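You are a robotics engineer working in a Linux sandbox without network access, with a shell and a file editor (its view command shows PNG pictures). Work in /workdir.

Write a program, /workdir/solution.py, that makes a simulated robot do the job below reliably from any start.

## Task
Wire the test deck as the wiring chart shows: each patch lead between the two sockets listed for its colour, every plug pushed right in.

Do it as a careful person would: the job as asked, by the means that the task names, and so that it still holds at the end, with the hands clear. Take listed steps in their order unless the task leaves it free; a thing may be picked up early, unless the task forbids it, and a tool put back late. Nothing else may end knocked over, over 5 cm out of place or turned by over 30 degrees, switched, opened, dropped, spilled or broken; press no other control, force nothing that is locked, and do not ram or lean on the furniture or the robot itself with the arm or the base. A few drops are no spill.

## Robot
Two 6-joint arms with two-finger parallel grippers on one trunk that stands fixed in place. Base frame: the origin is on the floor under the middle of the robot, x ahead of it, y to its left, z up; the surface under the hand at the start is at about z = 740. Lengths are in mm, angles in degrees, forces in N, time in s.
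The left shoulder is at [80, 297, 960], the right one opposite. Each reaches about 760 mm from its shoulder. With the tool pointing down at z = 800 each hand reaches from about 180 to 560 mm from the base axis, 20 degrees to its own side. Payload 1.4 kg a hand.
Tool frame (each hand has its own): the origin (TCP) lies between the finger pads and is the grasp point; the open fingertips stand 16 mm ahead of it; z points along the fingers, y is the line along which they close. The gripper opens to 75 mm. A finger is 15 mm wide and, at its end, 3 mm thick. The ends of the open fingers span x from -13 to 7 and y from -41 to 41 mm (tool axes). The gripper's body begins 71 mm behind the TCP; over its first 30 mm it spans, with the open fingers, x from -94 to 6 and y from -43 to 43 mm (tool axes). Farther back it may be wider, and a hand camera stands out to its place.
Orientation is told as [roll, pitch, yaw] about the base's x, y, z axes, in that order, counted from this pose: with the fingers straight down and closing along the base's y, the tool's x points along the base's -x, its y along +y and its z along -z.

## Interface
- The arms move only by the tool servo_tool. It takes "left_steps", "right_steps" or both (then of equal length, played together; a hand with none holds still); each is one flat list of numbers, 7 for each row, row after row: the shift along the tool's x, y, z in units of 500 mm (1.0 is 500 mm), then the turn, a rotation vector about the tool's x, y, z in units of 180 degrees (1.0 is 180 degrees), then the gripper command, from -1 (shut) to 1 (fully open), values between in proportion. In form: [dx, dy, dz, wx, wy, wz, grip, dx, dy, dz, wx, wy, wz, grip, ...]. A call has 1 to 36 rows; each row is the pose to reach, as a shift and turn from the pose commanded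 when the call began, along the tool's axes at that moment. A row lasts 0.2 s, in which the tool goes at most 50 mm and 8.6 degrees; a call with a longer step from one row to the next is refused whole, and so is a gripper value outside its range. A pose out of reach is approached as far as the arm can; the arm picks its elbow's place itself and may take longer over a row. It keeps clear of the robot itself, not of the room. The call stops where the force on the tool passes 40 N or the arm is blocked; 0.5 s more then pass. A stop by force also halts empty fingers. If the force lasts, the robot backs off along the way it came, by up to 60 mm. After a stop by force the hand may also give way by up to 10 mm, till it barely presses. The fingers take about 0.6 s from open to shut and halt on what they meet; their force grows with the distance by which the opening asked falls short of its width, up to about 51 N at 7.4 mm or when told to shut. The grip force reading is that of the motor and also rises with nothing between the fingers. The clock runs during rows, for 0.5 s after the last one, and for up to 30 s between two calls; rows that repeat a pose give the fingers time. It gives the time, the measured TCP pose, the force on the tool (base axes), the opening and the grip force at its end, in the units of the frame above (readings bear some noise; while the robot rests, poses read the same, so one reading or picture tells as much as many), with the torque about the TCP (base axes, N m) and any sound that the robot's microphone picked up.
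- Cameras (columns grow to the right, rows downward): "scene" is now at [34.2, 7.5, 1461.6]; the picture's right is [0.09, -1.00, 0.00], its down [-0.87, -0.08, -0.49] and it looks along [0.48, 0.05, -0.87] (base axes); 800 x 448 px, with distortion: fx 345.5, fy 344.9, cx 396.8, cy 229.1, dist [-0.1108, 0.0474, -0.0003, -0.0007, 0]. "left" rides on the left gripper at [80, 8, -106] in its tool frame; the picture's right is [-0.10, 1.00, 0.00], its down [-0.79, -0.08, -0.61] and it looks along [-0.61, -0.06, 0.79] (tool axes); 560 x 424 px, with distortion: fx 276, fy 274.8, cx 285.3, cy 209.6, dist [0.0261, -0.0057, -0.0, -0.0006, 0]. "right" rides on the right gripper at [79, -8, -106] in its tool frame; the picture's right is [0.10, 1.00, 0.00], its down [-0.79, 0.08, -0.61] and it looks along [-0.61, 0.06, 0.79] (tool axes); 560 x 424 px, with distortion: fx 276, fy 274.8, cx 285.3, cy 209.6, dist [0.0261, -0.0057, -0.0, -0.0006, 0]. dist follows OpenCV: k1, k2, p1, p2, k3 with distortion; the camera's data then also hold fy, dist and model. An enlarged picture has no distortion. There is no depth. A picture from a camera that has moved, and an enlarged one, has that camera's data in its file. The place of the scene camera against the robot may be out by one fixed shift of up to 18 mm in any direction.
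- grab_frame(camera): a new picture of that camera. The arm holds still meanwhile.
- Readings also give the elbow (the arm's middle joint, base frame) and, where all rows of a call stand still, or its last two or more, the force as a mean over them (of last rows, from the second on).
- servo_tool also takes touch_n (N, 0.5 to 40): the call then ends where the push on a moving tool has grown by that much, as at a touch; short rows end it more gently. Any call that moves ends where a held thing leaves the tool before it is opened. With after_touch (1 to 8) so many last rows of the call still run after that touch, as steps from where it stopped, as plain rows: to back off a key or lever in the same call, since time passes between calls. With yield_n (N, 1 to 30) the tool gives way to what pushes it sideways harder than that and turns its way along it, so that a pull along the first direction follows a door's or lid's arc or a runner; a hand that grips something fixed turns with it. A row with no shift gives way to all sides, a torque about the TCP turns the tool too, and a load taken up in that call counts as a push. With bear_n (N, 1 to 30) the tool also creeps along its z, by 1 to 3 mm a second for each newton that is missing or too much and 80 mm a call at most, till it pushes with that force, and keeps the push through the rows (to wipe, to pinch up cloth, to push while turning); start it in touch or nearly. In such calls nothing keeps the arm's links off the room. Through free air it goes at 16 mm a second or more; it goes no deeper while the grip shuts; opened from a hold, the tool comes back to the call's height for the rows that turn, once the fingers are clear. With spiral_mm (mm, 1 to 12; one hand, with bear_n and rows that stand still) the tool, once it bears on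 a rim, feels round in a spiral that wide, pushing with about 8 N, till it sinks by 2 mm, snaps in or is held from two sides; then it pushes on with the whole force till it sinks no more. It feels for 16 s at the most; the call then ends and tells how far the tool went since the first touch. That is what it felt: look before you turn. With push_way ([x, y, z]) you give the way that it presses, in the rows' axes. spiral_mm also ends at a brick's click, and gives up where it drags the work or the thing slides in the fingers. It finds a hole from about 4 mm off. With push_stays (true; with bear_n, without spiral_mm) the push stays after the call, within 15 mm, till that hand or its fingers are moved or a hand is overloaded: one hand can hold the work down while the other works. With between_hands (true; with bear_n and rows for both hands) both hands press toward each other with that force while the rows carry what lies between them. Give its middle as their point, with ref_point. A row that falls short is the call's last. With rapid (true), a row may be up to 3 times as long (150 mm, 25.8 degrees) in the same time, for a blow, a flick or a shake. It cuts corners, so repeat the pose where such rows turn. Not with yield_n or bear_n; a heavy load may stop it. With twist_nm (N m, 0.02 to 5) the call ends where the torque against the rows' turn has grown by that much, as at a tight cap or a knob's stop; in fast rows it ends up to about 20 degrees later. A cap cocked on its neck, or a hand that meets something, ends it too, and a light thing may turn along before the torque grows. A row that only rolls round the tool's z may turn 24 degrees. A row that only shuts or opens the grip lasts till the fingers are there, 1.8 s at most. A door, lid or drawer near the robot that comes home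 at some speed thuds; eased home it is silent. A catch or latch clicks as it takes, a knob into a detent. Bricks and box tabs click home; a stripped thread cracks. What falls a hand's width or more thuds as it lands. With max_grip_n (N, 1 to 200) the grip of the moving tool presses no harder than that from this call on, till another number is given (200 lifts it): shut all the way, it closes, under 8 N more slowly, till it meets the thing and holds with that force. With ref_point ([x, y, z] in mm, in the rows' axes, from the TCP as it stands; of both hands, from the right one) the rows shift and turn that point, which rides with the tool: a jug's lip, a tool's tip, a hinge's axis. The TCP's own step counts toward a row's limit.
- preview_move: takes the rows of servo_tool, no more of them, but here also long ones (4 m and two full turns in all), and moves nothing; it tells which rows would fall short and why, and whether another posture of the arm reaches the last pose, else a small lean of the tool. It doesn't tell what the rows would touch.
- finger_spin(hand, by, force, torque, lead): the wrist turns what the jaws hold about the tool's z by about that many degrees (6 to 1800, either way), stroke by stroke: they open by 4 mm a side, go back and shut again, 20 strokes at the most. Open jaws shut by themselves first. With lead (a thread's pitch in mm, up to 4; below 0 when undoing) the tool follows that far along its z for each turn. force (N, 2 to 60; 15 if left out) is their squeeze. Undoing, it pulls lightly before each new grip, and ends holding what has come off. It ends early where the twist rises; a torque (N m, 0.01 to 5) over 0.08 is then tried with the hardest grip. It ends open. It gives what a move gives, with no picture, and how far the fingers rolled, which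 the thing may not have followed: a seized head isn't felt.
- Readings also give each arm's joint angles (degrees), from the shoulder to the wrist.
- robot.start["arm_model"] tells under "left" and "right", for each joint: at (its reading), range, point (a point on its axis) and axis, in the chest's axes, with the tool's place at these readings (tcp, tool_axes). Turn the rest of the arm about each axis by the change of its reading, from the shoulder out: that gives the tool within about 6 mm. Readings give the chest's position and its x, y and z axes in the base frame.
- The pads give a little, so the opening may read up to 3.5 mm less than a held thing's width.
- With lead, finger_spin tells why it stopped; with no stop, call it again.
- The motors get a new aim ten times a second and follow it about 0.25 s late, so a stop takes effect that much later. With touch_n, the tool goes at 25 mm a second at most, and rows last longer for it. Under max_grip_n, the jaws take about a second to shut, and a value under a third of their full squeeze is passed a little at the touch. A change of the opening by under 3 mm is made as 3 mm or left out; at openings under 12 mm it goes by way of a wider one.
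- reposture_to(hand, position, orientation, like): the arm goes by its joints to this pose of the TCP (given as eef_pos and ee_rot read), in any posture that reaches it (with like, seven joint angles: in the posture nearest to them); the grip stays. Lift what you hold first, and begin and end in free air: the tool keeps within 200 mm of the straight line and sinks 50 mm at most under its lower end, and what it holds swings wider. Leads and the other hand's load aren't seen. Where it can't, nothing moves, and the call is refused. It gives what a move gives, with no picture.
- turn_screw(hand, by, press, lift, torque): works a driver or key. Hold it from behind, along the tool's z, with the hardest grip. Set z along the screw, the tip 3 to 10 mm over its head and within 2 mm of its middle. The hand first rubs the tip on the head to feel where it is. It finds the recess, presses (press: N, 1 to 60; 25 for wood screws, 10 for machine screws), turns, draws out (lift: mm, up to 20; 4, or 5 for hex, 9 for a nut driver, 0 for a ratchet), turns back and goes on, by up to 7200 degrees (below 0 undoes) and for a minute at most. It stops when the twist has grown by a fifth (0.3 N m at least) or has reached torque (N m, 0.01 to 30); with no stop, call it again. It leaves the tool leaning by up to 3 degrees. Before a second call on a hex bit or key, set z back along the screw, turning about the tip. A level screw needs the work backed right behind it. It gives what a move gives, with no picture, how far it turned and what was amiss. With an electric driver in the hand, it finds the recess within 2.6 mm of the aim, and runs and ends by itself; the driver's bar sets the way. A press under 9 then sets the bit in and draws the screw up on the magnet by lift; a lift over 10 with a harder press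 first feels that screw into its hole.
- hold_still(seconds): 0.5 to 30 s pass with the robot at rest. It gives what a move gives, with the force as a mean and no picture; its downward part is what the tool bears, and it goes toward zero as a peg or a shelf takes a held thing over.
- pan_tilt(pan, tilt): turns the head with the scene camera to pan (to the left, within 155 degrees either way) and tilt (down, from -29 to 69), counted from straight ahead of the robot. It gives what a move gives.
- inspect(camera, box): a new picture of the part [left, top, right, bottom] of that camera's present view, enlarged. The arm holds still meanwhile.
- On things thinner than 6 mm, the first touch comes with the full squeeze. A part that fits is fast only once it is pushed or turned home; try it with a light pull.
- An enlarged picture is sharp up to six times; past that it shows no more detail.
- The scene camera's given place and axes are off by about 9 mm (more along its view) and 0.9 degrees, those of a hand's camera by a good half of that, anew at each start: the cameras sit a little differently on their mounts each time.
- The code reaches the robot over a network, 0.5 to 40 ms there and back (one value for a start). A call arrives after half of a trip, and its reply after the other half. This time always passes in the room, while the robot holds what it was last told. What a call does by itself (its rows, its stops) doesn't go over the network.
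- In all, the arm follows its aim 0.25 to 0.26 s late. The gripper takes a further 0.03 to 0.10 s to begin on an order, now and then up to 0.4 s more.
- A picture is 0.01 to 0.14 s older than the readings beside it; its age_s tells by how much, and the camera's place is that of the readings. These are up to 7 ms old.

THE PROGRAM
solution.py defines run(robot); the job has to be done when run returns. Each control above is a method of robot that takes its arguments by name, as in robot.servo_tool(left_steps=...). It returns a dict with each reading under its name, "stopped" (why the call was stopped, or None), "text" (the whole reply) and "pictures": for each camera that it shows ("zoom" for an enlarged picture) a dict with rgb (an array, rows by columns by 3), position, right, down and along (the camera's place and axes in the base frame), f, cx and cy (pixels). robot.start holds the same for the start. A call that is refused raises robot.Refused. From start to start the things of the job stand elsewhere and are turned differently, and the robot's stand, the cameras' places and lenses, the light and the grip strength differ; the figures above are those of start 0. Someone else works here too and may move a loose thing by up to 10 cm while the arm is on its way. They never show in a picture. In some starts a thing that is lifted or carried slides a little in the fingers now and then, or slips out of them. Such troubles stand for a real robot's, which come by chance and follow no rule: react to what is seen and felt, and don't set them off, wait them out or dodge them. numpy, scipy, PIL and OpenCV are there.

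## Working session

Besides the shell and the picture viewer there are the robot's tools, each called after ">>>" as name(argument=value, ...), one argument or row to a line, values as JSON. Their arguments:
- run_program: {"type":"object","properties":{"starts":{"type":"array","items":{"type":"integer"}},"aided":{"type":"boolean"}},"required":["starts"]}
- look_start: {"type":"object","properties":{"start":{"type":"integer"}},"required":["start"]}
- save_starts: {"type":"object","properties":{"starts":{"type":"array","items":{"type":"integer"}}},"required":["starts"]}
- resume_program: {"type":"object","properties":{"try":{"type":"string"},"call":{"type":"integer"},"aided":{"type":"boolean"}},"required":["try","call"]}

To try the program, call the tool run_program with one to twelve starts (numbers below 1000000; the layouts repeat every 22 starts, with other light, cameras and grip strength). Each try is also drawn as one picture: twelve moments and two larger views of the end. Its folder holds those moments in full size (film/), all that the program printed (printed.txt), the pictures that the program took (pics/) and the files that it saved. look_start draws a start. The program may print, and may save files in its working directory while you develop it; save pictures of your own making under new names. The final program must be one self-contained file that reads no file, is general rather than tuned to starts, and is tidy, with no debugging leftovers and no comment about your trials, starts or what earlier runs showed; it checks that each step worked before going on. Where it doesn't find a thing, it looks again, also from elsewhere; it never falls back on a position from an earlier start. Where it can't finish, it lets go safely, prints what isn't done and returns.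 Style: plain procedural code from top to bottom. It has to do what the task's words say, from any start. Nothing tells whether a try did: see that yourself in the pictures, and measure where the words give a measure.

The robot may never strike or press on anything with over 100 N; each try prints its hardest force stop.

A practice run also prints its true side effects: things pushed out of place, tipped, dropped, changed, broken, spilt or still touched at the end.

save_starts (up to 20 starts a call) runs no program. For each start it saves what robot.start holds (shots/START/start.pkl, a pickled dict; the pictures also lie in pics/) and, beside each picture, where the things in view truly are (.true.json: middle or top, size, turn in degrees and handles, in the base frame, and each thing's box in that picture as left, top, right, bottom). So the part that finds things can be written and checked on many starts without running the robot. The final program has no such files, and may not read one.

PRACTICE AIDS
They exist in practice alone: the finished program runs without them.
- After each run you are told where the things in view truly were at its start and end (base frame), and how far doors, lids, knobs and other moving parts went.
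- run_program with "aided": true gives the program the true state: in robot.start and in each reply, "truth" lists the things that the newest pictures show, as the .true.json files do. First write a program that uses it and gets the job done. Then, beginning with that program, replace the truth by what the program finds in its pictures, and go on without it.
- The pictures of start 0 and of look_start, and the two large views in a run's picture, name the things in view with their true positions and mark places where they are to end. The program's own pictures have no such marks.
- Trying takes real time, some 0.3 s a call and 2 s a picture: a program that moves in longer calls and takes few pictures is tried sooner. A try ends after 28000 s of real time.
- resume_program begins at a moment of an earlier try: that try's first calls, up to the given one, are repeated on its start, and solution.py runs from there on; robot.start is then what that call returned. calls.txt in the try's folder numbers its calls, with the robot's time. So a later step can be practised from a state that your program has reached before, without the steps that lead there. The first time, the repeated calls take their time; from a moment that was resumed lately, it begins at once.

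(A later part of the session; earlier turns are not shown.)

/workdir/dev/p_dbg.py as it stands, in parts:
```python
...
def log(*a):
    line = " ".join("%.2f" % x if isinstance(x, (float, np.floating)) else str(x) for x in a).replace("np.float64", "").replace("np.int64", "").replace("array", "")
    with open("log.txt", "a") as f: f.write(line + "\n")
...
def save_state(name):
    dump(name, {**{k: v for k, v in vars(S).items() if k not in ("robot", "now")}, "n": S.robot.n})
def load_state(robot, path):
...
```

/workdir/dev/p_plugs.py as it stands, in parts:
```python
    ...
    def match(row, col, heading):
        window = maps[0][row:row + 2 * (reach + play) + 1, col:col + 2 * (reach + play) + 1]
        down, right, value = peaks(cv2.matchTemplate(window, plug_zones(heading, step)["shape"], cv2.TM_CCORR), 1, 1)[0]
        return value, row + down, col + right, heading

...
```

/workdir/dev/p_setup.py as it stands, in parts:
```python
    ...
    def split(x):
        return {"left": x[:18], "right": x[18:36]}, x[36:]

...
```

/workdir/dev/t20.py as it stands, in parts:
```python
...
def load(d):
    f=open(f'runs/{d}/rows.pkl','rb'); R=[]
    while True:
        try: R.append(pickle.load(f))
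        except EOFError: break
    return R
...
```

```bash
cd /workdir && sed -i 's/if k not in ("robot", "now")}, "n": S.robot.n})/if k not in ("robot", "now", "failed")}, "failed": [], "n": S.robot.n})/' dev/p_dbg.py && cat > dev/sm.py <<'EOF'
import sys,re,glob
num=lambda l:[float(x) for x in re.findall(r'-?\d+\.?\d*',l)]
# one line per step
args=[a for a in sys.argv[1:] if not a.startswith('-')]; only='-b' in sys.argv
for d in sorted(sum([glob.glob(f'runs/{a}*') for a in args],[])):
    out=[];cur='';head='';n_ok=0
    for l in open(f'{d}/log.txt'):
        if l.startswith('calls'): head=' '.join(l.split()[4:]).replace('772. ]','')
        elif re.match(r'[a-z]+ t=',l):
            if cur: out.append(cur)
            w=l.split(); n=num(l.split('cost')[-1])
            cur=f'{w[0][:3]} {w[2]} '+('UNPLUG' if 'UNPLUG' in l else f'{w[3][0]}{w[4]}{"" if w[5]=="0" else "r"+w[5]}{"b" if w[6]=="True" else ""}{"" if w[7]=="True" else "X"}{"C" if "cords" in l else ""} c{n[0]:.0f}({n[1]:.0f},{n[2]:.0f},w{n[3]:.0f})')
        elif l.startswith('   side'): n=num(l); cur+=f' |{n[1]:.0f},{n[2]:.0f},{n[3]:.0f}'+(f'q{n[4]*100:.0f}' if n[4]<.38 else '')
        elif l.startswith('   pin'): cur+=' p%.1f'%num(l)[0]
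        elif l.startswith('   regrip'): cur+=' RG'
        elif l.startswith('   aim'): cur+=' >'
        elif l.startswith('   feel'): cur+='f'
        elif l.startswith('   pull'): cur+='^'
        elif l.startswith('   push') and not l.startswith('   push 2 '): cur+='!' if 'snap' in l else '.'
        elif l.startswith('SETBACK'): cur+=' SB'+' '.join(l.split()[2:])[:48]
        elif l.startswith('END'): head+=' '+' '.join(l.split()[2:])
    out.append(cur)
    keep=[c for c in out if not only or 'SB' in c or 'UNPLUG' in c or c.count('>')>1 or c.count('|')>2 or 'RG' in c]
    print('==',d[5:],head,f'steps {len(out)}'); print('\n'.join(keep))
EOF
python3 dev/sm.py 027; grep -h likeness runs/027_start3[579]/log.txt
```

```text
== 027_start34 [438.1 61.9  -0.45 steps 2
pur #70 l12r15 c16(183,322,w166) |-5,2,103 p2.6 RG |0,6,8 >..!
pur #125 r12r-15 c32(-113,-30,w200) SB#133 its plug isn't between the fingers
== 027_start35 [431.8 -38.5  -0.85 steps 6
pur #70 l24X c52(195,334,w182)
pur #92 r0 c3(-153,-11,w262) |0,9,91 p2.9 |2,7,11 >f.!
pur #142 r0 c13(-96,-270,w202) |-3,18,91 p2.6 RG |-2,8,10 >ff. >f.!
red #212 l0 c0(-144,180,w190) |1,6,90 p2.6 |-2,6,10 >.!
red #260 l0 c0(-98,257,w56) |1,6,90 p2.6 |-3,6,10 >......^^^ >......^^^ >f......^^^ >ff. SB#358 its plug didn't go home in socket 2
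red #371 l-12r15 c9(-133,203,w278) SB#379 its plug isn't between the fingers
== 027_start36 [429.4 34.  -0.19 steps 2
pur #70 l12 c20(141,350,w188) |-1,4,101 p2.7 |-3,8,7 >.!
pur #120 r12r-15 c22(-114,-50,w194) SB#128 something is in the right hand's way
== 027_start37 [366.9 -27.6  0.68 steps 5
pur #70 l12X c46(210,336,w152)
pur #91 r12r15 c20(-156,11,w290) |-4,8,101 p3.2 |0,12,12 p2.9 RG |1,6,12 >..!
pur #159 r0r15 c6(-137,-136,w168) |-3,7,77 p3.2 |-3,11,12 >ff. >f.!
red #222 l0 c0(-120,249,w166) |1,4,90 p2.9 |-3,5,12 >......^^^ >......^^^ >......^^ >ff......^^ SB#325 its plug didn't go home in socket 11
red #338 l12 c3(-141,107,w148) SB#346 something is in the left hand's way
== 027_start38 [372.9 -86.8  -0.41 steps 5
pur #70 l0X c40(135,347,w210)
pur #92 l12X c43(-134,337,w70)
pur #113 r12r15 c15(-142,87,w294) |-5,12,102 p3.0 RG |-1,7,10 >ff. >f.!
pur #179 UNPLUG RG^^^^ |1,6,13 >.!
pur #214 r12 c5(-123,-109,w122) SB#222 its plug isn't between the fingers
== 027_start39 [438.9 63.4  0.24 1423 3818.91 missing [6] steps 28
pur #70 l12 c7(142,384,w160) |-1,6,101 p2.8 |-2,9,9 >..!
pur #124 r12r-15 c19(-116,-36,w198) |10,10,76 p2.5 RG |2,6,12 >.!
red #177 l0 c0(-146,201,w194) |2,7,90 p2.5 |0,6,9 >.!
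red #226 l0 c1(-132,210,w160) |3,5,86 p2.5 |1,3,10 >f.!
yel #276 l0r-15 c37(-133,-238,w210) |-5,11,90 p2.5 RG |-0,7,11 >!
yel #330 l0r15 c9(-119,133,w110) |-2,6,89 p2.8 |-4,11,11 >.!
gre #388 r12 c3(163,-401,w162) |-4,6,104 p2.8 |-3,12,11 p2.8 RG |-2,5,9 >......^^^^ >......^^^ >......^^^ >f.....!
gre #520 r0 c0(-156,-190,w196) |7,5,76 p2.8 RG |-0,8,11 SB#553 the right hand can't reach [484. -4. 929.]
gre #566 r0 c0(-109,-218,w232) |6,6,77 p3.0 RG |-0,10,11 SB#597 the right hand can't reach [484. -4. 930.]
gre #610 r12 c8(-90,-220,w264) |4,12,86 p2.5 RG |-2,4,12 SB#642 the right hand can't reach [483. -5. 924.]
gre #654 r12 c3(-111,-214,w280) |2,9,96 p3.0 |-0,8,13 SB#682 the right hand can't reach [484. -4. 929.]
gre #694 r0 c0(-122,-241,w298) |1,7,86 p2.8 |-2,8,9 SB#722 the right hand can't reach [483. -4. 929.]
gre #735 r0 c1(-126,-239,w300) |1,5,90 p2.5 |-2,6,11 SB#763 the right hand can't reach [483. -5. 927.]
gre #775 r-12 c3(-106,-204,w114) |0,6,79 p10.6 |0,5,11 SB#802 the right hand can't reach [485. -4. 925.]
whi #817 r0X c40(-20,-318,w172)
whi #849 r0X c40(-132,-319,w290)
whi #870 l0 c0(-137,-78,w60) |1,11,90 p2.8 RG |3,4,9 >.!
whi #924 l0 c0(-109,224,w210) |2,7,90 p3.0 |-0,7,7 >.!
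blu #986 l0X c40(-56,356,w192)
blu #1008 r0 c9(-182,-57,w226) |0,9,91 p3.0 |-0,9,10 >ff!
blu #1059 r0 c0(-59,-318,w204) |0,9,91 p2.5 |0,8,10 >f.!
bla #1120 l24X c52(209,283,w186)
bla #1142 l0 c4(-173,91,w124) |2,8,89 p2.8 |1,6,10 >.!
bla #1190 l0 c1(-66,323,w136) |1,4,91 p3.0 |-2,3,12 >.!
ora #1250 r12X c43(155,-233,w190) SB#1260 a move was stopped
ora #1280 r12X c43(149,-241,w192)
ora #1303 l0 c0(-146,-45,w114) |1,8,90 p2.5 |-1,8,9 >. >ff. >f.!
ora #1377 l12 c4(-108,212,w114) |-0,7,112 p2.8 |-1,6,11 >f.!
   likeness 99 99 99 71* 99 99 70* 99 99 99 99 99 99 99 99 99
   likeness 99 99 99 72* 99 97 65* 85 99 99 99 99 99 99 99 99
   likeness 99 99 99 58* 97 99 70* 99 99 99 99 99 99 99 99 99
   likeness 99 68* 99 59* 97 99 70* 99 99 99 72* 99 99 99 99 99
   likeness 99 69* 99 59* 54* 82 71* 99 99 99 71* 99 99 65* 99 99
   likeness 99 69* 99 59* 54* 82 70* 99 99 99 71* 99 99 65* 73* 99
   likeness 99 68* 33* 58* 54* 82 71* 99 99 44* 72* 99 99 64* 73* 99
   likeness 99 69* 33* 59* 54* 82 70* 70* 99 43* 71* 99 99 65* 73* 73*
   likeness 66* 68* 33* 59* 55* 81 70* 69* 65* 43* 72* 99 99 65* 73* 71*
   likeness 65* 68* 34* 59* 54* 81 71* 69* 66* 40* 45* 69* 70* 65* 73* 72*
```

```bash
cd /workdir && sed -n '/^red t=.* #260/,/SETBACK/p' runs/027_start35/log.txt | cut -c1-130; ls runs/027_start35 | tr '\n' ' '
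```

```text
red t=437 #260 left 0 0 False True find_plugs cost 0.00 [-97.9 257.2] 56
   plugs red 0.85 336,217 w56 c0.01 | 0.17 323,183 w112 c0.00 | 0.10 334,146 w88 c0.40
   plugs red 0.92 336,217 w58 c0.12 | 0.10 324,183 w296 c0.39
   down [ 0.2  1.9 -1.4]
   grip 10.90 55.10
   side #273 [ 0.9  6.2 90. ] 0.45 [-2.2 -0.6  0. ] 0.56
   pin 2.60 [ 0.5 -1.6 -0.8]
   turned 2.60 11.70 4.90 [-2.8, -1.0, 0.2] [-0.5  0.3 -1.1]
   side #286 [-2.9  6.5 10. ] 0.51 [-3.4 -1.2  0.5] 0.51
   socket 20 [ 0.7  0.4 -0.4] [ 0.  -0.3  0. ]
   own #291 [0.  0.  1.9 0.  1. ] 0.40
   aim [-0.   1.1  4.9] -10 -28.36
   in [ 0.2 -0.8 -4. ] [2.6, -2.0, 1.2]
   push 14 [  0.2  -0.7 -12.2] [-0.7, 0.9, 11.8] None
   push 23 [  0.4  -1.  -16.7] [-4.9, 2.5, 21.7] None
   push 30 [  1.2  -1.8 -18.6] [-6.6, 3.6, 28.8] None
   push 30 [  0.9  -2.8 -19.4] [-6.6, 2.5, 29.8] None
   push 30 [  3.   -1.  -19.8] [-5.7, 3.0, 30.9] None
   push 30 [  1.9  -2.2 -20.3] [-6.5, 3.2, 30.3] None
   push 2 [  1.4  -0.9 -16.4] [-4.4, 2.1, 7.8] None
   pull 8 [  0.8  -0.8 -13.7] [-3.6, 1.8, -3.2] None
   pull 14 [ -0.    0.4 -11.4] [-3.0, 0.7, -10.5] None
   pull 20 [-8.8  5.4 36.4] [-2.2, 0.8, -1.1] None
   socket 19 [ 0.4 -0.3  0. ] [-0.  -0.1  0.1]
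   own #310 [ 0.  -0.1 -0.4  0.   0. ] 0.36
   aim [-0.8 -0.1  2.9] -10 -28.44
   in [ 1.  -0.6 -3.5] [0.5, -0.7, 0.5]
   push 14 [  1.   -0.7 -13.1] [-2.3, 0.7, 12.1] None
   push 23 [  0.7  -1.  -17.1] [-3.3, 1.6, 21.6] None
   push 30 [  0.9  -1.9 -19.7] [-4.6, 2.3, 27.7] None
   push 30 [  1.1  -2.9 -20.2] [-6.1, 2.7, 30.1] None
   push 30 [  2.8  -0.9 -20.4] [-5.5, 2.5, 30.0] None
   push 30 [  2.5  -1.6 -21.1] [-5.6, 2.8, 30.0] None
   push 2 [  1.9  -0.1 -17.2] [-5.3, 1.9, 7.9] None
   pull 8 [  1.4  -0.  -15.3] [-2.9, 0.9, -3.8] None
   pull 14 [ 0.7  0.4 -7.1] [0.3, -0.3, -4.6] None
   pull 20 [-8.4  5.8 40.2] [1.6, -0.6, -1.5] None
   socket 19 [-0.5 -1.6 -0.1] [-0.  0.  0.]
   own #327 [ 0.   0.  -0.8  0.   2. ] 0.36
   aim [-0.9 -0.3  3.2] -10 -28.62
   in [-1.   0.7 -1.3] [1.7, -1.1, 1.8]
   feel [ 2.1  1.2 -5.5] [1.3, 0.1, 0.7]
   push 14 [  2.2   0.4 -11.9] [-2.6, 0.7, 12.1] None
   push 23 [  1.8  -0.4 -14.1] [-4.9, 3.7, 21.9] None
   push 30 [  2.7  -0.3 -16.1] [-5.6, 3.4, 27.6] None
   push 30 [  2.2  -1.6 -17.1] [-5.8, 3.8, 29.8] None
   push 30 [  4.8   0.3 -18. ] [-7.1, 1.7, 30.7] None
   push 30 [  2.8  -0.5 -20.3] [-5.7, 3.7, 29.7] None
   push 2 [  3.    0.5 -14.8] [-3.9, 2.6, 7.0] None
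   pull 8 [  2.2   0.9 -13.4] [-3.1, 1.2, -3.7] None
   pull 14 [  1.1   1.9 -12.2] [-1.9, 0.4, -12.5] None
   pull 20 [-7.7  7.2 30.3] [0.0, 0.4, -0.9] None
   socket 21 [-0.8 -2.3 -0. ] [-0.   0.1 -0. ]
   own #348 [ 0.  -0.2 -1.1  0.  -1. ] 0.35
   aim [0.3 0.2 5.2] -10 -28.72
   in [-1.4  0.  -1.2] [0.4, -0.6, 2.8]
   feel [-2.3  0.4 -1.4] [0.0, 0.5, 1.2]
   feel [-0.2 -1.9 -1.1] [3.6, -1.9, 1.6]
   push 14 [-0.8 -2.  -3.2] [-2.2, 1.9, 11.4] None
   push 2 [-1.1 -1.9 -2.3] [-0.8, 0.6, 4.9] None
SETBACK red #358 its plug didn't go home in socket 2
calls.txt deck_0126_purple.pkl deck_0178_purple.pkl deck_0191_purple.pkl deck_0244_red.pkl deck_0290_red.pkl deck_0309_red.pkl deck_0326_red.pkl deck_0347_red.pkl f_0056_purple.jpg f_0088_purple.jpg f_0138_purple.jpg f_0208_red.jpg f_0256_red.jpg f_0367_red.jpg film film.png in_134_purple.jpg in_134_purple.pkl in_188_purple.jpg in_188_purple.pkl in_201_purple.jpg in_201_purple.pkl in_252_red.jpg in_252_red.pkl in_303_red.jpg in_303_red.pkl in_320_red.jpg in_320_red.pkl in_341_red.jpg in_341_red.pkl in_356_red.jpg in_356_red.pkl log.txt o_0206_purple.jpg own_0127_purple.jpg own_0179_purple.jpg own_0192_purple.jpg own_0245_red.jpg own_0291_red.jpg own_0310_red.jpg own_0327_red.jpg own_0348_red.jpg pics pin_114_purple.jpg pin_114_purple.pkl pin_162_purple.jpg pin_162_purple.pkl pin_232_red.jpg pin_232_red.pkl pin_278_red.jpg pin_278_red.pkl printed.txt rows.pkl side_0108_purple.jpg side_0122_purple.jpg side_0156_purple.jpg side_0174_purple.jpg side_0227_red.jpg side_0240_red.jpg side_0273_red.jpg side_0286_red.jpg solution.py st_purple_137.pkl st_purple_55.pkl st_purple_87.pkl st_red_207.pkl st_red_255.pkl st_red_366.pkl st_red_384.pkl trace.txt turned_117_purple.jpg turned_117_purple.pkl turned_169_purple.jpg turned_169_purple.pkl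 turned_235_red.jpg turned_235_red.pkl turned_281_red.jpg turned_281_red.pkl 
```

```bash
cd /workdir && sed -n '/^red t=.* #222/,/SETBACK/p' runs/027_start37/log.txt | cut -c1-130 | head -40;  sed -n '/^green t=.* #388/,/open/p' runs/027_start39/log.txt | cut -c1-130 | grep -v pull | tail -42
```

```text
red t=354 #222 left 0 0 False True find_plugs cost 0.30 [-120.3  248.7] 166
   plugs red 0.98 258,270 w166 c0.00 | 0.97 245,220 w166 c0.00 | 0.18 303,259 w346 c0.06
   plugs red 0.98 245,221 w166 c0.00 | 0.54 260,270 w174 c0.01 | 0.19 288,213 w350 c0.00
   down [-0.1 -0.3 -0.4]
   grip 10.90 52.80
   side #237 [ 0.6  4.4 90. ] 0.45 [ 3.   1.4 -1. ] 0.55
   pin 2.90 [ 0.4 -0.3  1. ]
   turned 2.90 11.50 7.30 [-3.7, -0.3, -0.2] [-1.  -0.  -0.6]
   side #250 [-2.7  4.8 12. ] 0.50 [ 2.   0.8 -1. ] 0.52
   socket 27 [ 0.4  0.3 -0.1] [-0.1 -0.1 -0.1]
   own #255 [0.  0.4 0.5 0.  2. ] 0.39
   aim [-0.2  0.1  2.6] 20 -45.59
   in [-0.4  0.3 -3.4] [1.4, -0.8, 2.0]
   push 14 [ -0.1   0.1 -10.3] [-2.7, 1.0, 13.7] None
   push 23 [ -0.9  -0.6 -12.4] [-3.5, 3.6, 20.9] None
   push 30 [ -0.5  -0.5 -13.2] [-2.6, 3.5, 30.7] None
   push 30 [  0.   -0.5 -14.6] [-3.4, 3.3, 30.2] None
   push 30 [  0.5   1.  -17.8] [-4.6, 4.2, 29.7] None
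   push 30 [  1.2   0.3 -17.1] [-3.1, 3.1, 30.3] None
   push 2 [  1.8   0.5 -13.7] [-2.4, 3.2, 4.1] None
   pull 8 [  1.    1.7 -12.3] [0.6, -0.3, -6.6] None
   pull 14 [  0.7   2.  -11.6] [0.9, -0.3, -14.6] None
   pull 20 [-7.5  9.4 17.6] [-1.7, 0.2, -0.8] None
   socket 28 [1.2 1.4 0.1] [-0.2 -0.2  0.1]
   own #272 [0.  0.2 0.3 0.  0. ] 0.37
   aim [0.6 0.6 4.8] 20 -45.38
   in [ 0.3 -0.3 -4.2] [0.4, -0.9, 0.2]
   push 14 [  0.3   0.2 -11.6] [-2.7, 2.6, 14.3] None
   push 23 [  0.5  -0.1 -13.9] [-2.7, 2.8, 22.9] None
   push 30 [  0.3  -0.5 -15. ] [-4.4, 4.3, 28.9] None
   push 30 [  0.5  -0.4 -16.5] [-4.2, 3.1, 30.2] None
   push 30 [  1.5  -0.9 -16.7] [-3.8, 3.4, 31.3] None
   push 30 [  0.4  -0.2 -19.2] [-5.0, 2.4, 30.2] None
   push 2 [  1.4  -0.1 -14.1] [-2.4, 1.3, 4.5] None
   pull 8 [  0.2   0.8 -12.9] [0.1, -0.5, -7.6] None
   pull 14 [  0.1   1.1 -12.1] [1.0, -1.8, -12.7] None
   pull 20 [ 0.2  1.4 -5.9] [1.8, -1.8, -6.5] None
   socket 28 [1.5 1.3 0.8] [-0.1 -0.2  0.1]
   own #289 [ 0.   0.  -0.7  0.   6. ] 0.39
   aim [-0.5  0.6  3.1] 20 -45.36
   push 14 [-0.4  0.1 -9.9] [-1.6, -0.5, 13.9] None
   push 23 [ -0.5   0.4 -12.4] [-3.1, -3.0, 22.1] None
   push 30 [ -0.4   0.7 -13.4] [-3.2, -2.9, 30.0] None
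   push 30 [ -0.1   0.1 -15. ] [-3.8, -3.1, 29.8] None
   push 30 [ -1.2   0.4 -19. ] [-4.5, -3.3, 28.6] None
   push 30 [  0.2   0.1 -19.6] [-4.1, -3.5, 30.3] None
   push 2 [  1.2  -0.1 -14.5] [-2.2, -2.5, 5.6] None
   socket 20 [-0.2 -0.7  0.1] [-0.2  0.1  0. ]
   own #460 [ 0.   0.1 -0.3  0.   0. ] 0.36
   aim [0.4 1.  3.8] -20 37.50
   in [-1.   0.7 -3.7] [1.8, 1.8, 1.5]
   push 14 [ -1.1   1.3 -10. ] [-2.4, -1.9, 13.8] None
   push 23 [ -1.    1.8 -11.7] [-2.2, -1.9, 23.0] None
   push 30 [ -1.1   2.  -12.8] [-3.5, -4.2, 28.9] None
   push 30 [  0.2   1.8 -13.3] [-3.5, -2.6, 30.4] None
   push 30 [ -2.3   1.6 -17.3] [-4.2, -3.7, 28.7] None
   push 30 [ -0.3   1.2 -16.7] [-4.1, -3.5, 30.0] None
   push 2 [ -0.    1.9 -12.3] [-2.7, -1.4, 6.4] None
   socket 20 [-0.3 -0.7 -0.1] [-0.3  0.1  0. ]
   own #478 [0.  0.1 0.1 0.  0. ] 0.36
   aim [ 0.5 -1.6  4.5] -20 37.50
   in [-0.4  0.9 -3.6] [2.5, 2.0, 2.0]
   push 14 [ -0.6   1.9 -10.3] [-1.5, -1.5, 13.9] None
   push 23 [ -0.2   1.3 -12.5] [-2.8, -2.8, 23.1] None
   push 30 [ -0.3   1.4 -13.4] [-4.6, -3.7, 29.7] None
   push 30 [  0.    2.  -14.1] [-4.1, -4.0, 29.6] None
   push 30 [ -1.2   1.3 -17.8] [-5.0, -3.2, 30.0] None
   push 30 [ -0.    1.7 -18.1] [-3.4, -3.2, 30.2] None
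   push 2 [  0.5   1.1 -13.8] [-3.8, -0.8, 4.9] None
   socket 21 [-0.2 -0.7 -0. ] [-0.2  0.1  0. ]
   own #498 [ 0.  -0.4 -0.8  0.   0. ] 0.37
   aim [-0.3 -0.2  2.9] -20 37.49
   in [-1.2  0.8 -3.3] [2.0, 1.8, 1.8]
   feel [-1.   0.1 -4.2] [-0.7, -1.4, 1.2]
   push 14 [ -0.9   1.  -10.7] [-2.5, -2.2, 12.9] None
   push 23 [ -1.    1.1 -13.4] [-2.0, -2.1, 22.5] None
   push 30 [ -0.8   0.8 -14.2] [-2.7, -2.0, 29.5] None
   push 30 [  0.4   1.  -14.9] [-5.3, -2.6, 30.3] None
   push 30 [ -1.9   1.9 -18.4] [-3.6, -3.3, 30.0] None
   push 30 [ -0.6   1.6 -20. ] [-3.9, -2.9, 31.1] snap
   push 2 [ -0.4   1.2 -16. ] [-3.5, -2.1, 5.7] None
   open [ -0.1   1.3 -15.4] [0.3, -0.3, 0.4]
```

```bash
cd /workdir && ls runs/027_start37/in_*jpg runs/027_start39/in_*green*jpg | tr '\n' ' '; python3 - <<'EOF'
import cv2, glob, numpy as np
names=['runs/027_start35/in_252_red.jpg','runs/027_start35/in_303_red.jpg','runs/027_start35/in_341_red.jpg']+sorted(glob.glob('runs/027_start37/in_*red.jpg'))[:3]+sorted(glob.glob('runs/027_start39/in_*green.jpg'))[1:4]
ims=[]
for n in names:
    im=cv2.resize(cv2.imread(n),(560,420)); cv2.putText(im,n[9:],(5,20),0,0.6,(0,255,255),2); ims.append(im)
cv2.imwrite('dev/v.png',np.vstack([np.hstack(ims[i:i+3]) for i in (0,3,6)]))
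EOF
```

```text
runs/027_start37/in_151_purple.jpg runs/027_start37/in_198_purple.jpg runs/027_start37/in_211_purple.jpg runs/027_start37/in_265_red.jpg runs/027_start37/in_282_red.jpg runs/027_start37/in_301_red.jpg runs/027_start37/in_321_red.jpg runs/027_start39/in_452_green.jpg runs/027_start39/in_471_green.jpg runs/027_start39/in_491_green.jpg runs/027_start39/in_512_green.jpg 
```

View /workdir/dev/v.png

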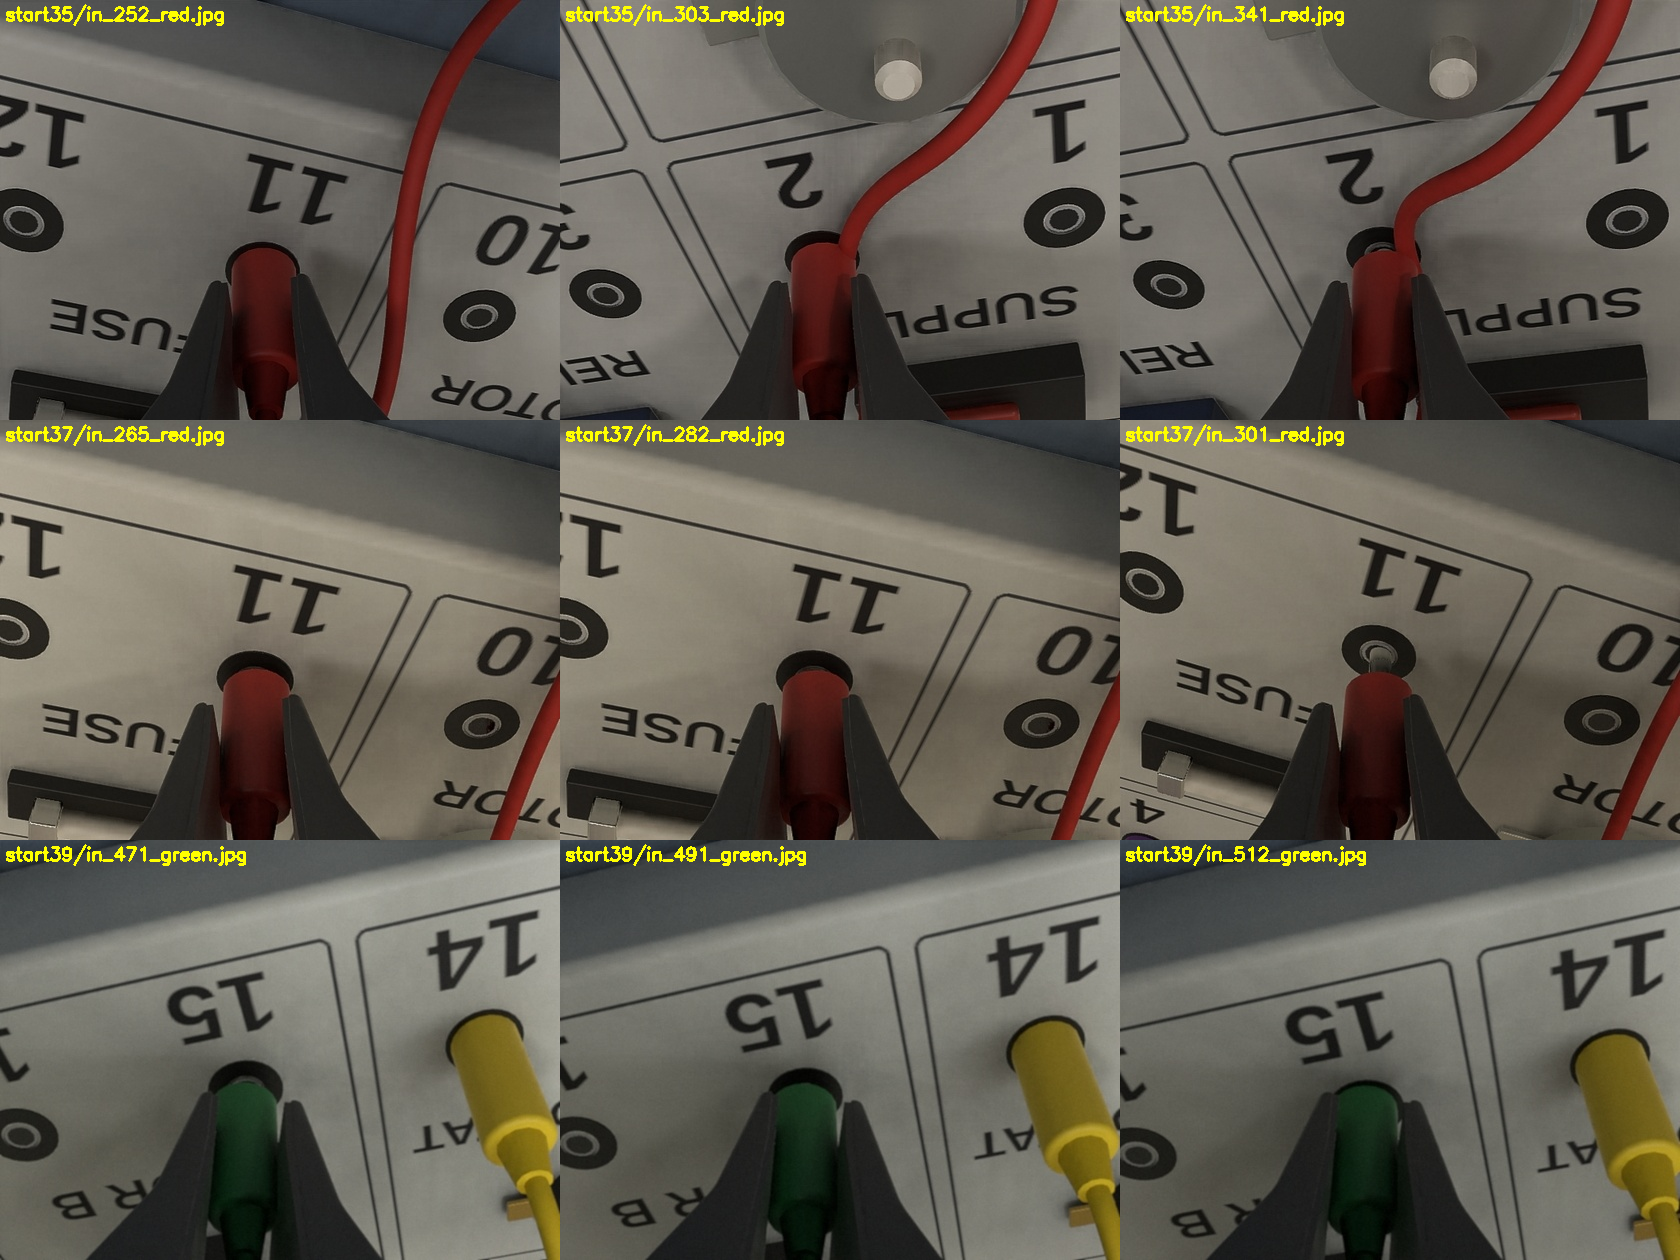

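```bash
cd /workdir && for s in 34 36 38; do tail -6 runs/027_start$s/log.txt | cut -c1-150; grep -v miss runs/027_start$s/trace.txt | tail -12 | head -8 | cut -c1-170; done; python3 - <<'EOF'
import cv2, glob, numpy as np
names=[sorted(glob.glob(f'runs/027_start{s}/f_*.jpg'))[-1] for s in (34,36,38,35,37)]+['runs/027_start39/'+n for n in ['o_0172_purple.jpg']]
ims=[]
for n in names:
    im=cv2.imread(n)
    if im is None: im=np.zeros((448,800,3),np.uint8)
    im=cv2.resize(im,(800,448)); cv2.putText(im,n[9:],(5,20),0,0.6,(0,255,255),2); ims.append(im)
cv2.imwrite('dev/v.png',np.vstack([np.hstack(ims[i:i+2]) for i in (0,2,4)]))
EOF
ls runs/027_start34/pics | tail -8
```

```text
purple t=178 #125 right 12 -15 False True find_plugs cost 32.03 [-112.6  -29.9] 200
   plugs purple 0.68 330,34 w196 c0.44
   plugs purple 0.55 342,36 w192 c0.76 | 0.47 327,32 w204 c0.38
   down [  1.7   0.4 -16.7]
   grip 5.80 55.50
SETBACK purple #133 its plug isn't between the fingers
#131 t188.4 r250 r n10 settle p[335.   43.7 774.1] e[-15.2 -11.5  11.9] F[-0.7 -0.2  1.9] op23.6 gf0   
      settle [-2.6  1.   2.8]
#132 t190.5 r252 r n8 pick p[335.2  43.3 773.5] e[-14.7 -11.4  12.7] F[-2.2  3.5  9. ] op23.6 gf0   
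#133 t192.0 r253 r n3 set_grip p[334.8  38.5 772.5] e[-15.4 -11.   12.7] F[-3.  -0.1  7.2] op5.8 gf56 {'max_grip_n': 200}  
#134 t193.2 r254 l n3 set_grip p[329.7 389.5 980.3] e[-0.1 -0.1 -0.3] F[1.3 0.7 0.3] op23.6 gf0   
#135 t194.1 r255 l n2 let_go p[329.8 390.9 979.4] e[0.1 0.2 0.1] F[-1.8 -0.9 -1.4] op23.6 gf0   
#136 t196.0 r259 r n7 rise p[338.8  39.4 892.7] e[ 0.6 -1.  12.5] F[-1.5 -0.6 -0.6] op5.8 gf55   
#137 t199.8 r267 r n16 put_down p[300.9 -13.8 795.6] e[-0.3 -0.5 90.1] F[0.4 0.3 0.6] op5.6 gf55   
   open [ -0.1  -1.4 -17. ] [0.8, 0.4, -0.2]
   plugs purple 0.87 315,-15 w194 c0.01
purple t=170 #120 right 12 -15 False True find_plugs cost 22.33 [-113.5  -49.5] 194
   plugs purple 0.68 324,-13 w190 c0.34
   plugs purple 0.45 336,-13 w186 c0.48 | 0.45 318,-17 w180 c0.18
SETBACK purple #128 something is in the right hand's way
#125 t177.6 r246 r n3 pick p[327.1  -5.8 776.1] e[-14.9 -11.7   6.9] F[-5.3 -2.9  4.1] op23.5 gf0   
#126 t180.1 r248 r n10 settle p[327.   -5.5 776.4] e[-14.7 -10.3   5.9] F[-3.2  0.8  5.5] op23.5 gf0   
      settle [-5.2  1.7  5.1]
#127 t182.6 r249 r n10 settle p[327.3  -5.9 775.8] e[-14.6 -10.8   6.3] F[-5.4 -0.3  7.6] op23.5 gf0   
      settle [-4.9  1.3  4.5]
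#128 t185.2 r251 r n10 settle p[327.6  -6.1 775.5] e[-14.8 -11.1   6.4] F[-7.1  0.7  9.4] op23.5 gf0   
      settle [-4.6  1.2  4.2]
#129 t186.3 r252 l n3 set_grip p[328.4 389.8 980.9] e[-0.1  0.1 -0.2] F[ 0.8  0.7 -0.6] op23.7 gf0   
purple t=365 #214 right 12 0 False True find_plugs cost 4.93 [-123.4 -109.1] 122
   plugs purple 0.93 246,-195 w120 c0.00 | 0.33 282,-241 w170 c0.00
   plugs purple 0.88 247,-196 w122 c0.00 | 0.27 280,-242 w312 c0.28 | 0.20 259,-217 w130 c0.18
   down [  1.4   1.3 -16.4]
   grip 0.00 43.70
SETBACK purple #222 its plug isn't between the fingers
#215 t368.3 r647 l n12 pick p[330.4 390.  980.1] e[ 0.1  0.  -0.1] F[1.7 0.3 0.5] op24.1 gf0   
#217 t369.5 r648 r n3 pick p[ 241.  -190.   785.9] e[ -0.3 -11.9 -60.1] F[-0.8  0.   1.5] op39.6 gf0   
#219 t370.4 r649 r n2 pick p[ 242.8 -194.   776.7] e[ -0.4 -12.  -59.3] F[-1.2  0.   1.5] op23.7 gf0    SHORT m can: row 1 (row 1: the arm would meet the robot's body; sh
#220 t371.5 r650 r n10 settle p[ 245.8 -191.1  772.7] e[  1.1 -11.8 -57.8] F[-0.9 -0.7  0.8] op23.7 gf0    SHORT m can: row 3 (row 3: the arm would meet the robot's body;
      settle [0.1 2.3 1.9]
#221 t372.2 r651 r n8 pick p[ 245.8 -191.1  772.8] e[  1.1 -11.7 -57.8] F[0.8 1.2 0.5] op23.7 gf0    SHORT m can: row 1 (row 1: the arm would meet the robot's body; short
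#222 t373.6 r652 r n3 set_grip p[ 245.7 -190.9  772.7] e[  1.1 -11.7 -57.8] F[-0.5  0.5  0.9] op0.0 gf44 {'max_grip_n': 200}  
#223 t374.7 r653 l n3 set_grip p[330.  390.2 980. ] e[ 0.1  0.  -0. ] F[1.5 0.5 0.1] op24.1 gf0   
148_zoom.json
148_zoom.png
149_zoom.json
149_zoom.png
151_zoom.json
151_zoom.png
153_zoom.json
153_zoom.png[ WARN:0@0.022] global loadsave.cpp:275 findDecoder imread_('runs/027_start39/o_0172_purple.jpg'): can't open/read file: check file path/integrity
```

View /workdir/dev/v.png

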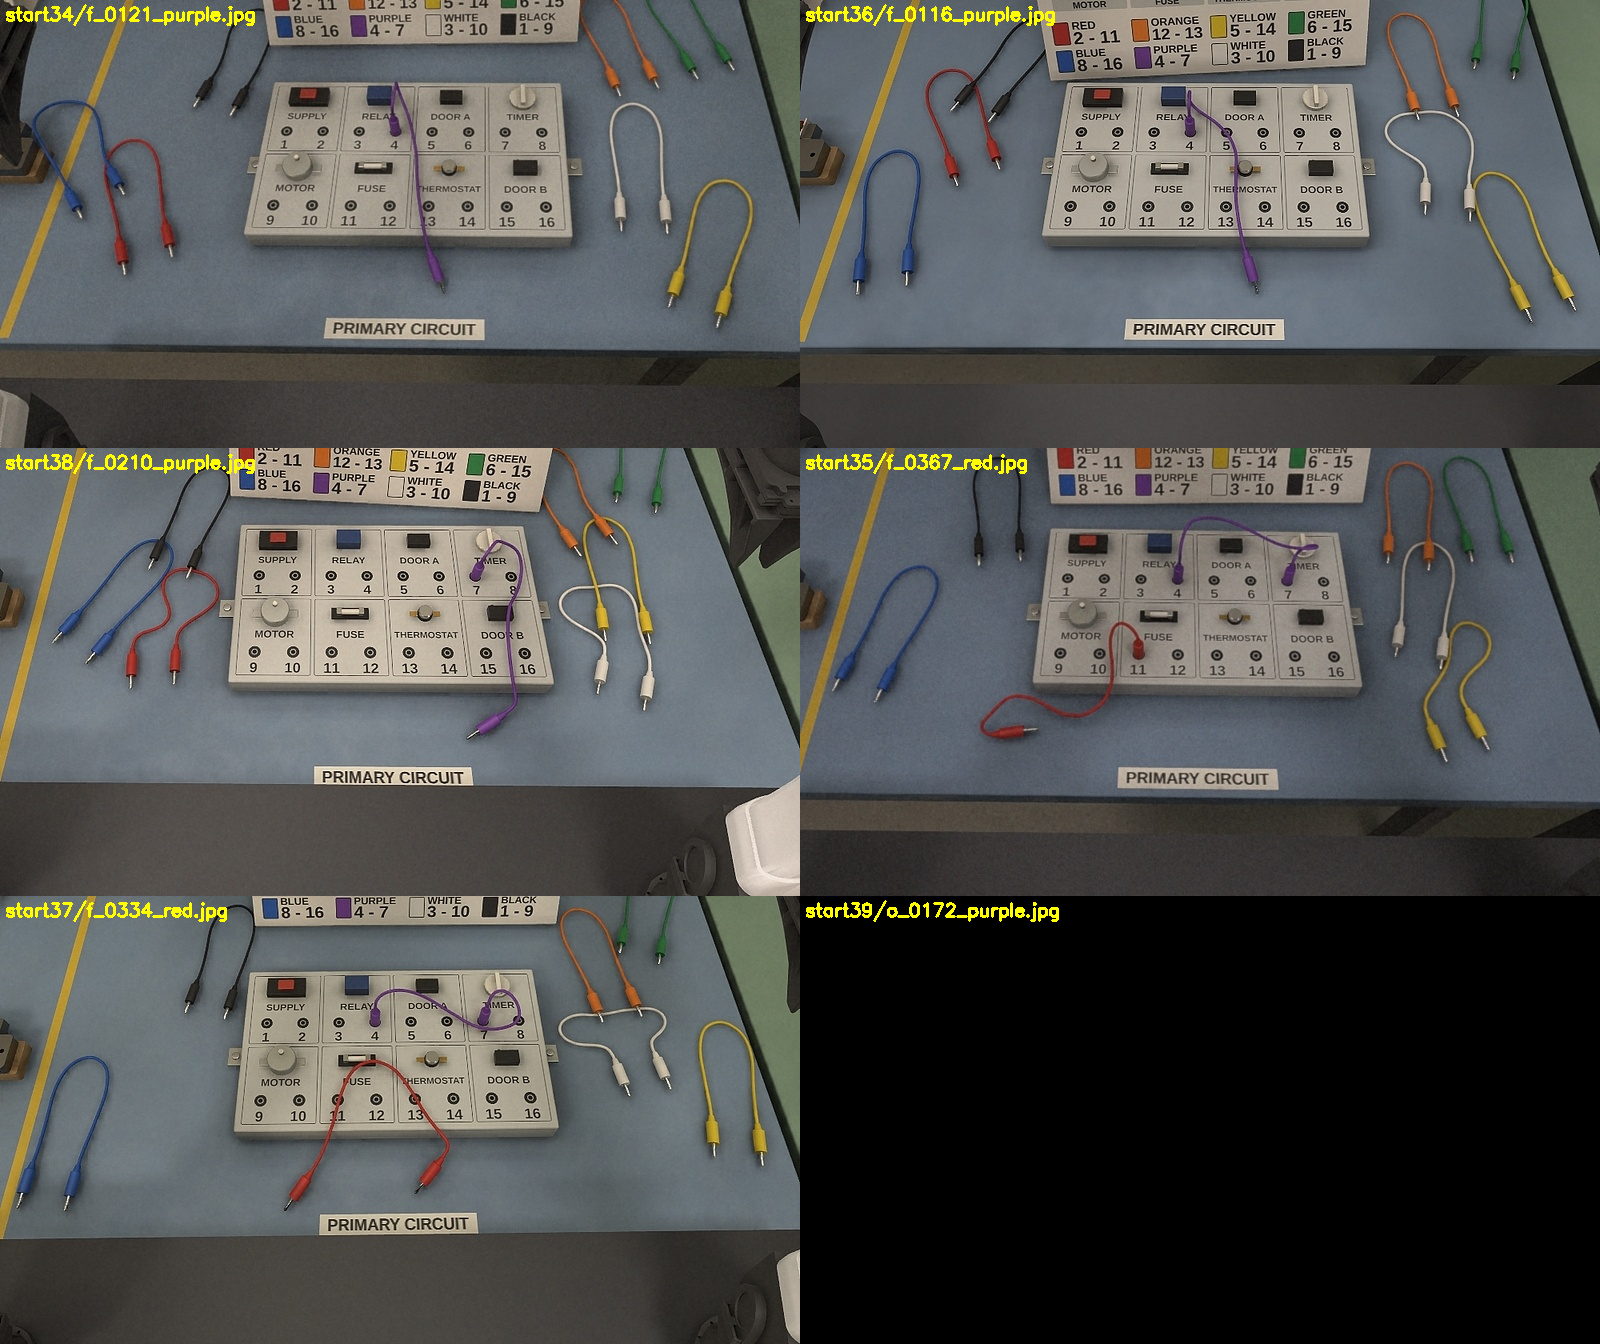

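```bash
cd /workdir && python3 - <<'EOF'
import pickle, cv2, numpy as np, glob
f=open('runs/027_start38/rows.pkl','rb')
while True:
    try: n,rows,opt,r=pickle.load(f)
    except EOFError: break
    if n in (219,221): print(n,[l for l in r['text'].split('\n') if 'body' in l], r['right_eef_pos'], r['right_ee_rot'], r['right_joint angles'], r['right_elbow'])
ims=[]
for s,ns in ((36,(122,124)),(34,(127,129)),(35,(373,375)),(37,(340,342))):
    fs=sorted(glob.glob(f'runs/027_start{s}/pics/*.png'))[-2:]
    print(fs)
    for n in fs:
        im=cv2.resize(cv2.imread(n),(560,424)); cv2.putText(im,n[9:],(5,20),0,0.6,(0,255,255),2); ims.append(im)
EOF
tail -5 runs/027_start35/log.txt | cut -c1-150; tail -5 runs/027_start37/log.txt | cut -c1-150; ls runs/027_start36/pics | wc -l;  ls runs/027_start36/pics | tail -12; sed -n 118,126p runs/027_start36/calls.txt | cut -c1-100
```

```text
219 ["right hand out of reach, approached as far as the arm can: row 1 (row 1: the arm would meet the robot's body; short by 8.0 mm and 1.0 degrees)"] [243.7, -180.8, 778.7] [3.1, -12.8, -56.5] [31.4, 6.3, 0.0, 149.1, 20.9, 102.7, 87.1] [102.1, -274.9, 1222.0]
221 ["right hand out of reach, approached as far as the arm can: row 1 (row 1: the arm would meet the robot's body; short by 7.0 mm and 2.0 degrees)"] [246.8, -177.9, 775.1] [4.6, -12.7, -55.1] [31.3, 6.9, 0.0, 150.0, 17.5, 102.4, 85.3] [103.9, -273.0, 1221.9]
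['runs/027_start36/pics/145_zoom.png', 'runs/027_start36/pics/148_zoom.png']
['runs/027_start34/pics/151_zoom.png', 'runs/027_start34/pics/153_zoom.png']
['runs/027_start35/pics/420_zoom.png', 'runs/027_start35/pics/422_zoom.png']
['runs/027_start37/pics/385_zoom.png', 'runs/027_start37/pics/387_zoom.png']
   plugs red 0.81 298,165 w278 c0.03 | 0.24 308,102 w250 c0.01 | 0.21 327,150 w64 c0.00
   plugs red 0.85 297,164 w278 c0.02 | 0.23 321,135 w252 c0.01 | 0.23 325,162 w80 c0.03
   down [ 2.9 -3.1 -5.6]
   grip 0.00 42.50
SETBACK red #379 its plug isn't between the fingers
   plugs red 0.95 224,77 w148 c0.00 | 0.87 239,-66 w142 c0.00 | 0.25 276,-83 w208 c0.03
red t=593 #338 left 12 0 False True find_plugs cost 2.89 [-141.   106.9] 148
   plugs red 0.95 224,75 w142 c0.00 | 0.24 282,37 w332 c0.00
   plugs red 0.95 224,76 w142 c0.13 | 0.21 271,44 w332 c0.01
SETBACK red #346 something is in the left hand's way
124
140_zoom.json
140_zoom.png
141_zoom.json
141_zoom.png
142_zoom.json
142_zoom.png
143_zoom.json
143_zoom.png
145_zoom.json
145_zoom.png
148_zoom.json
148_zoom.png
118 170.9 s inspect
119 170.9 s inspect
120 171.0 s inspect
121 174.8 s servo_tool
122 174.9 s inspect
123 176.3 s servo_tool
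124 176.3 s inspect
125 177.6 s servo_tool
126 180.1 s servo_tool
```

```bash
cd /workdir && python3 - <<'EOF'
import pickle, cv2, numpy as np, glob
ims=[]
for s in (36,34,35,37):
    for n in sorted(glob.glob(f'runs/027_start{s}/pics/*.png'))[-2:]:
        im=cv2.imread(n); h,w=im.shape[:2]
        im=cv2.resize(im[int(h*.1):int(h*.75),int(w*.25):int(w*.75)],(420,413)); cv2.putText(im,n[9:16]+n[-13:],(5,20),0,0.6,(0,255,255),2); ims.append(im)
cv2.imwrite('dev/v.png',np.vstack([np.hstack(ims[i:i+4]) for i in (0,4)]))
EOF
grep -A12 '^#372' runs/027_start35/trace.txt | cut -c1-200; grep -A12 '^#341' runs/027_start37/trace.txt | cut -c1-200; cat dev/pv.py | head -40
```

```text
#372 t673.4 r1085 l n15 pick p[317.4 188.6 824. ] e[14.8 11.7 97.9] F[-0.9 -1.2  0.5] op39.8 gf0   
#372 t673.4 r1085 r n15 pick p[ 331.3 -390.4  980.4] e[ 0.1 -0.   0.2] F[-1.1  0.1 -1.3] op23.7 gf0   
      miss [-2.9  1.6  0.4]
      miss [ 1.3 -0.4  0.4]
#374 t674.7 r1087 l n3 pick p[305.3 176.9 786.6] e[15.8 11.9 98.3] F[0.6 0.9 1.5] op39.8 gf0   
      miss [-3.4 -0.1 -1.1]
#376 t675.8 r1089 l n2 pick p[300.6 172.6 771.3] e[15.8 12.1 98.4] F[0.5 1.2 0.5] op23.7 gf0   
      miss [-2.9  0.8  0.6]
#377 t678.3 r1093 l n10 settle p[305.1 169.6 769.4] e[15.  12.2 98.2] F[-0.3  0.7 -0.4] op23.7 gf0   
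      settle [ 1.6 -2.3 -1.3]
#378 t680.5 r1096 l n8 pick p[304.9 167.3 762.6] e[14.6 12.9 97.9] F[0.8 2.4 7.1] op23.7 gf0   
#379 t681.8 r1098 l n3 set_grip p[306.8 166.8 761.2] e[14.1 13.1 97.9] F[1.9 1.1 3.9] op0.0 gf42 {'max_grip_n': 200}  
#380 t682.9 r1100 r n3 set_grip p[ 331.7 -390.5  980.6] e[ 0.1 -0.1  0.2] F[-1.2  1.2 -1.3] op23.7 gf0   
#381 t683.8 r1101 r n2 let_go p[ 332.1 -390.4  980.4] e[-0.  -0.2  0.2] F[ 2.5 -0.8  0.5] op23.7 gf0   
#341 t598.6 r934 l n3 pick p[218.7  82.3 787.3] e[  0.2 -12.1 -38.1] F[0.5 0.7 0.2] op39.7 gf0   
      miss [-0.1  2.  -1.1]
#343 t599.5 r935 l n2 pick p[218.6  81.8 779.9] e[  0.2 -11.6 -38.1] F[-0.4  0.3  0.5] op23.7 gf0    SHORT  can: row 1 (row 1: the arm would meet the robot's body; short by 10.0 mm and 1.0 degrees)
      miss [-2.6  3.3  9.1]
#344 t600.2 r936 l n10 settle p[218.6  81.8 779.9] e[  0.2 -11.6 -38.1] F[-0.6  0.3  0.8] op23.7 gf0    SHORT m can: row 1 (row 1: the arm would meet the robot's body; short by 8.0 mm and 0.0 degrees)
      settle [-2.6  3.3  9.1]
#345 t600.9 r936 l n10 settle p[218.6  81.8 779.9] e[  0.2 -11.6 -38.1] F[-0.5  1.   0.4] op23.7 gf0    SHORT  can: row 1 (row 1: the arm would meet the robot's body; short by 11.0 mm and 0.0 degrees)
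      settle [-2.6  3.3  9.1]
#346 t601.7 r937 l n10 settle p[218.6  81.8 779.9] e[  0.2 -11.6 -38.1] F[-0.4  0.3  0.1] op23.7 gf0    SHORT  can: row 1 (row 1: the arm would meet the robot's body; short by 10.0 mm and 0.0 degrees)
      settle [-2.6  3.3  9.1]
#347 t602.8 r937 l n3 set_grip p[218.6  81.8 779.9] e[  0.2 -11.6 -38.1] F[-0.7  0.8  0.2] op23.7 gf0   
#348 t605.3 r939 l n10 rise p[220.1  82.2 968.7] e[ -0.2  -0.2 -38. ] F[-1.3  0.3 -1.5] op23.7 gf0   
      miss [ 1.5  0.4 -1.3]
import sys,re,glob
# one line per pivot: slant sequence (quality), outcome
for d in sys.argv[1:]:
    print('==',d)
    cur=None
    for l in open(f'runs/{d}/log.txt'):
        if re.match(r'[a-z]+ \d+ t=',l):
            if cur and '|' in cur and (bad or 'ALL' in sys.argv[0]): print(cur)
            w=l.split(); cur=f'{w[0]} {w[1]} {w[3]} {w[4]} {w[5] if len(w)>5 else ""}:'; bad=False
        elif l.startswith('   grip'): cur+=' g'+l.split()[1]
        elif l.startswith('   side'):
            n=[float(x) for x in re.findall(r'-?\d+\.?\d*',l)]
            cur+=f' |{"#%d "%n[0] if "|" not in cur else ""}{n[1]:.0f},{n[2]:.0f},{n[3]:.0f} q{n[4]*100:.0f}'
        elif l.startswith('SETBACK') and cur and not bad:
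            cur+=' '+l.strip()[8:50]; bad='go home' not in l
    if cur and '|' in cur and bad: print(cur)
```

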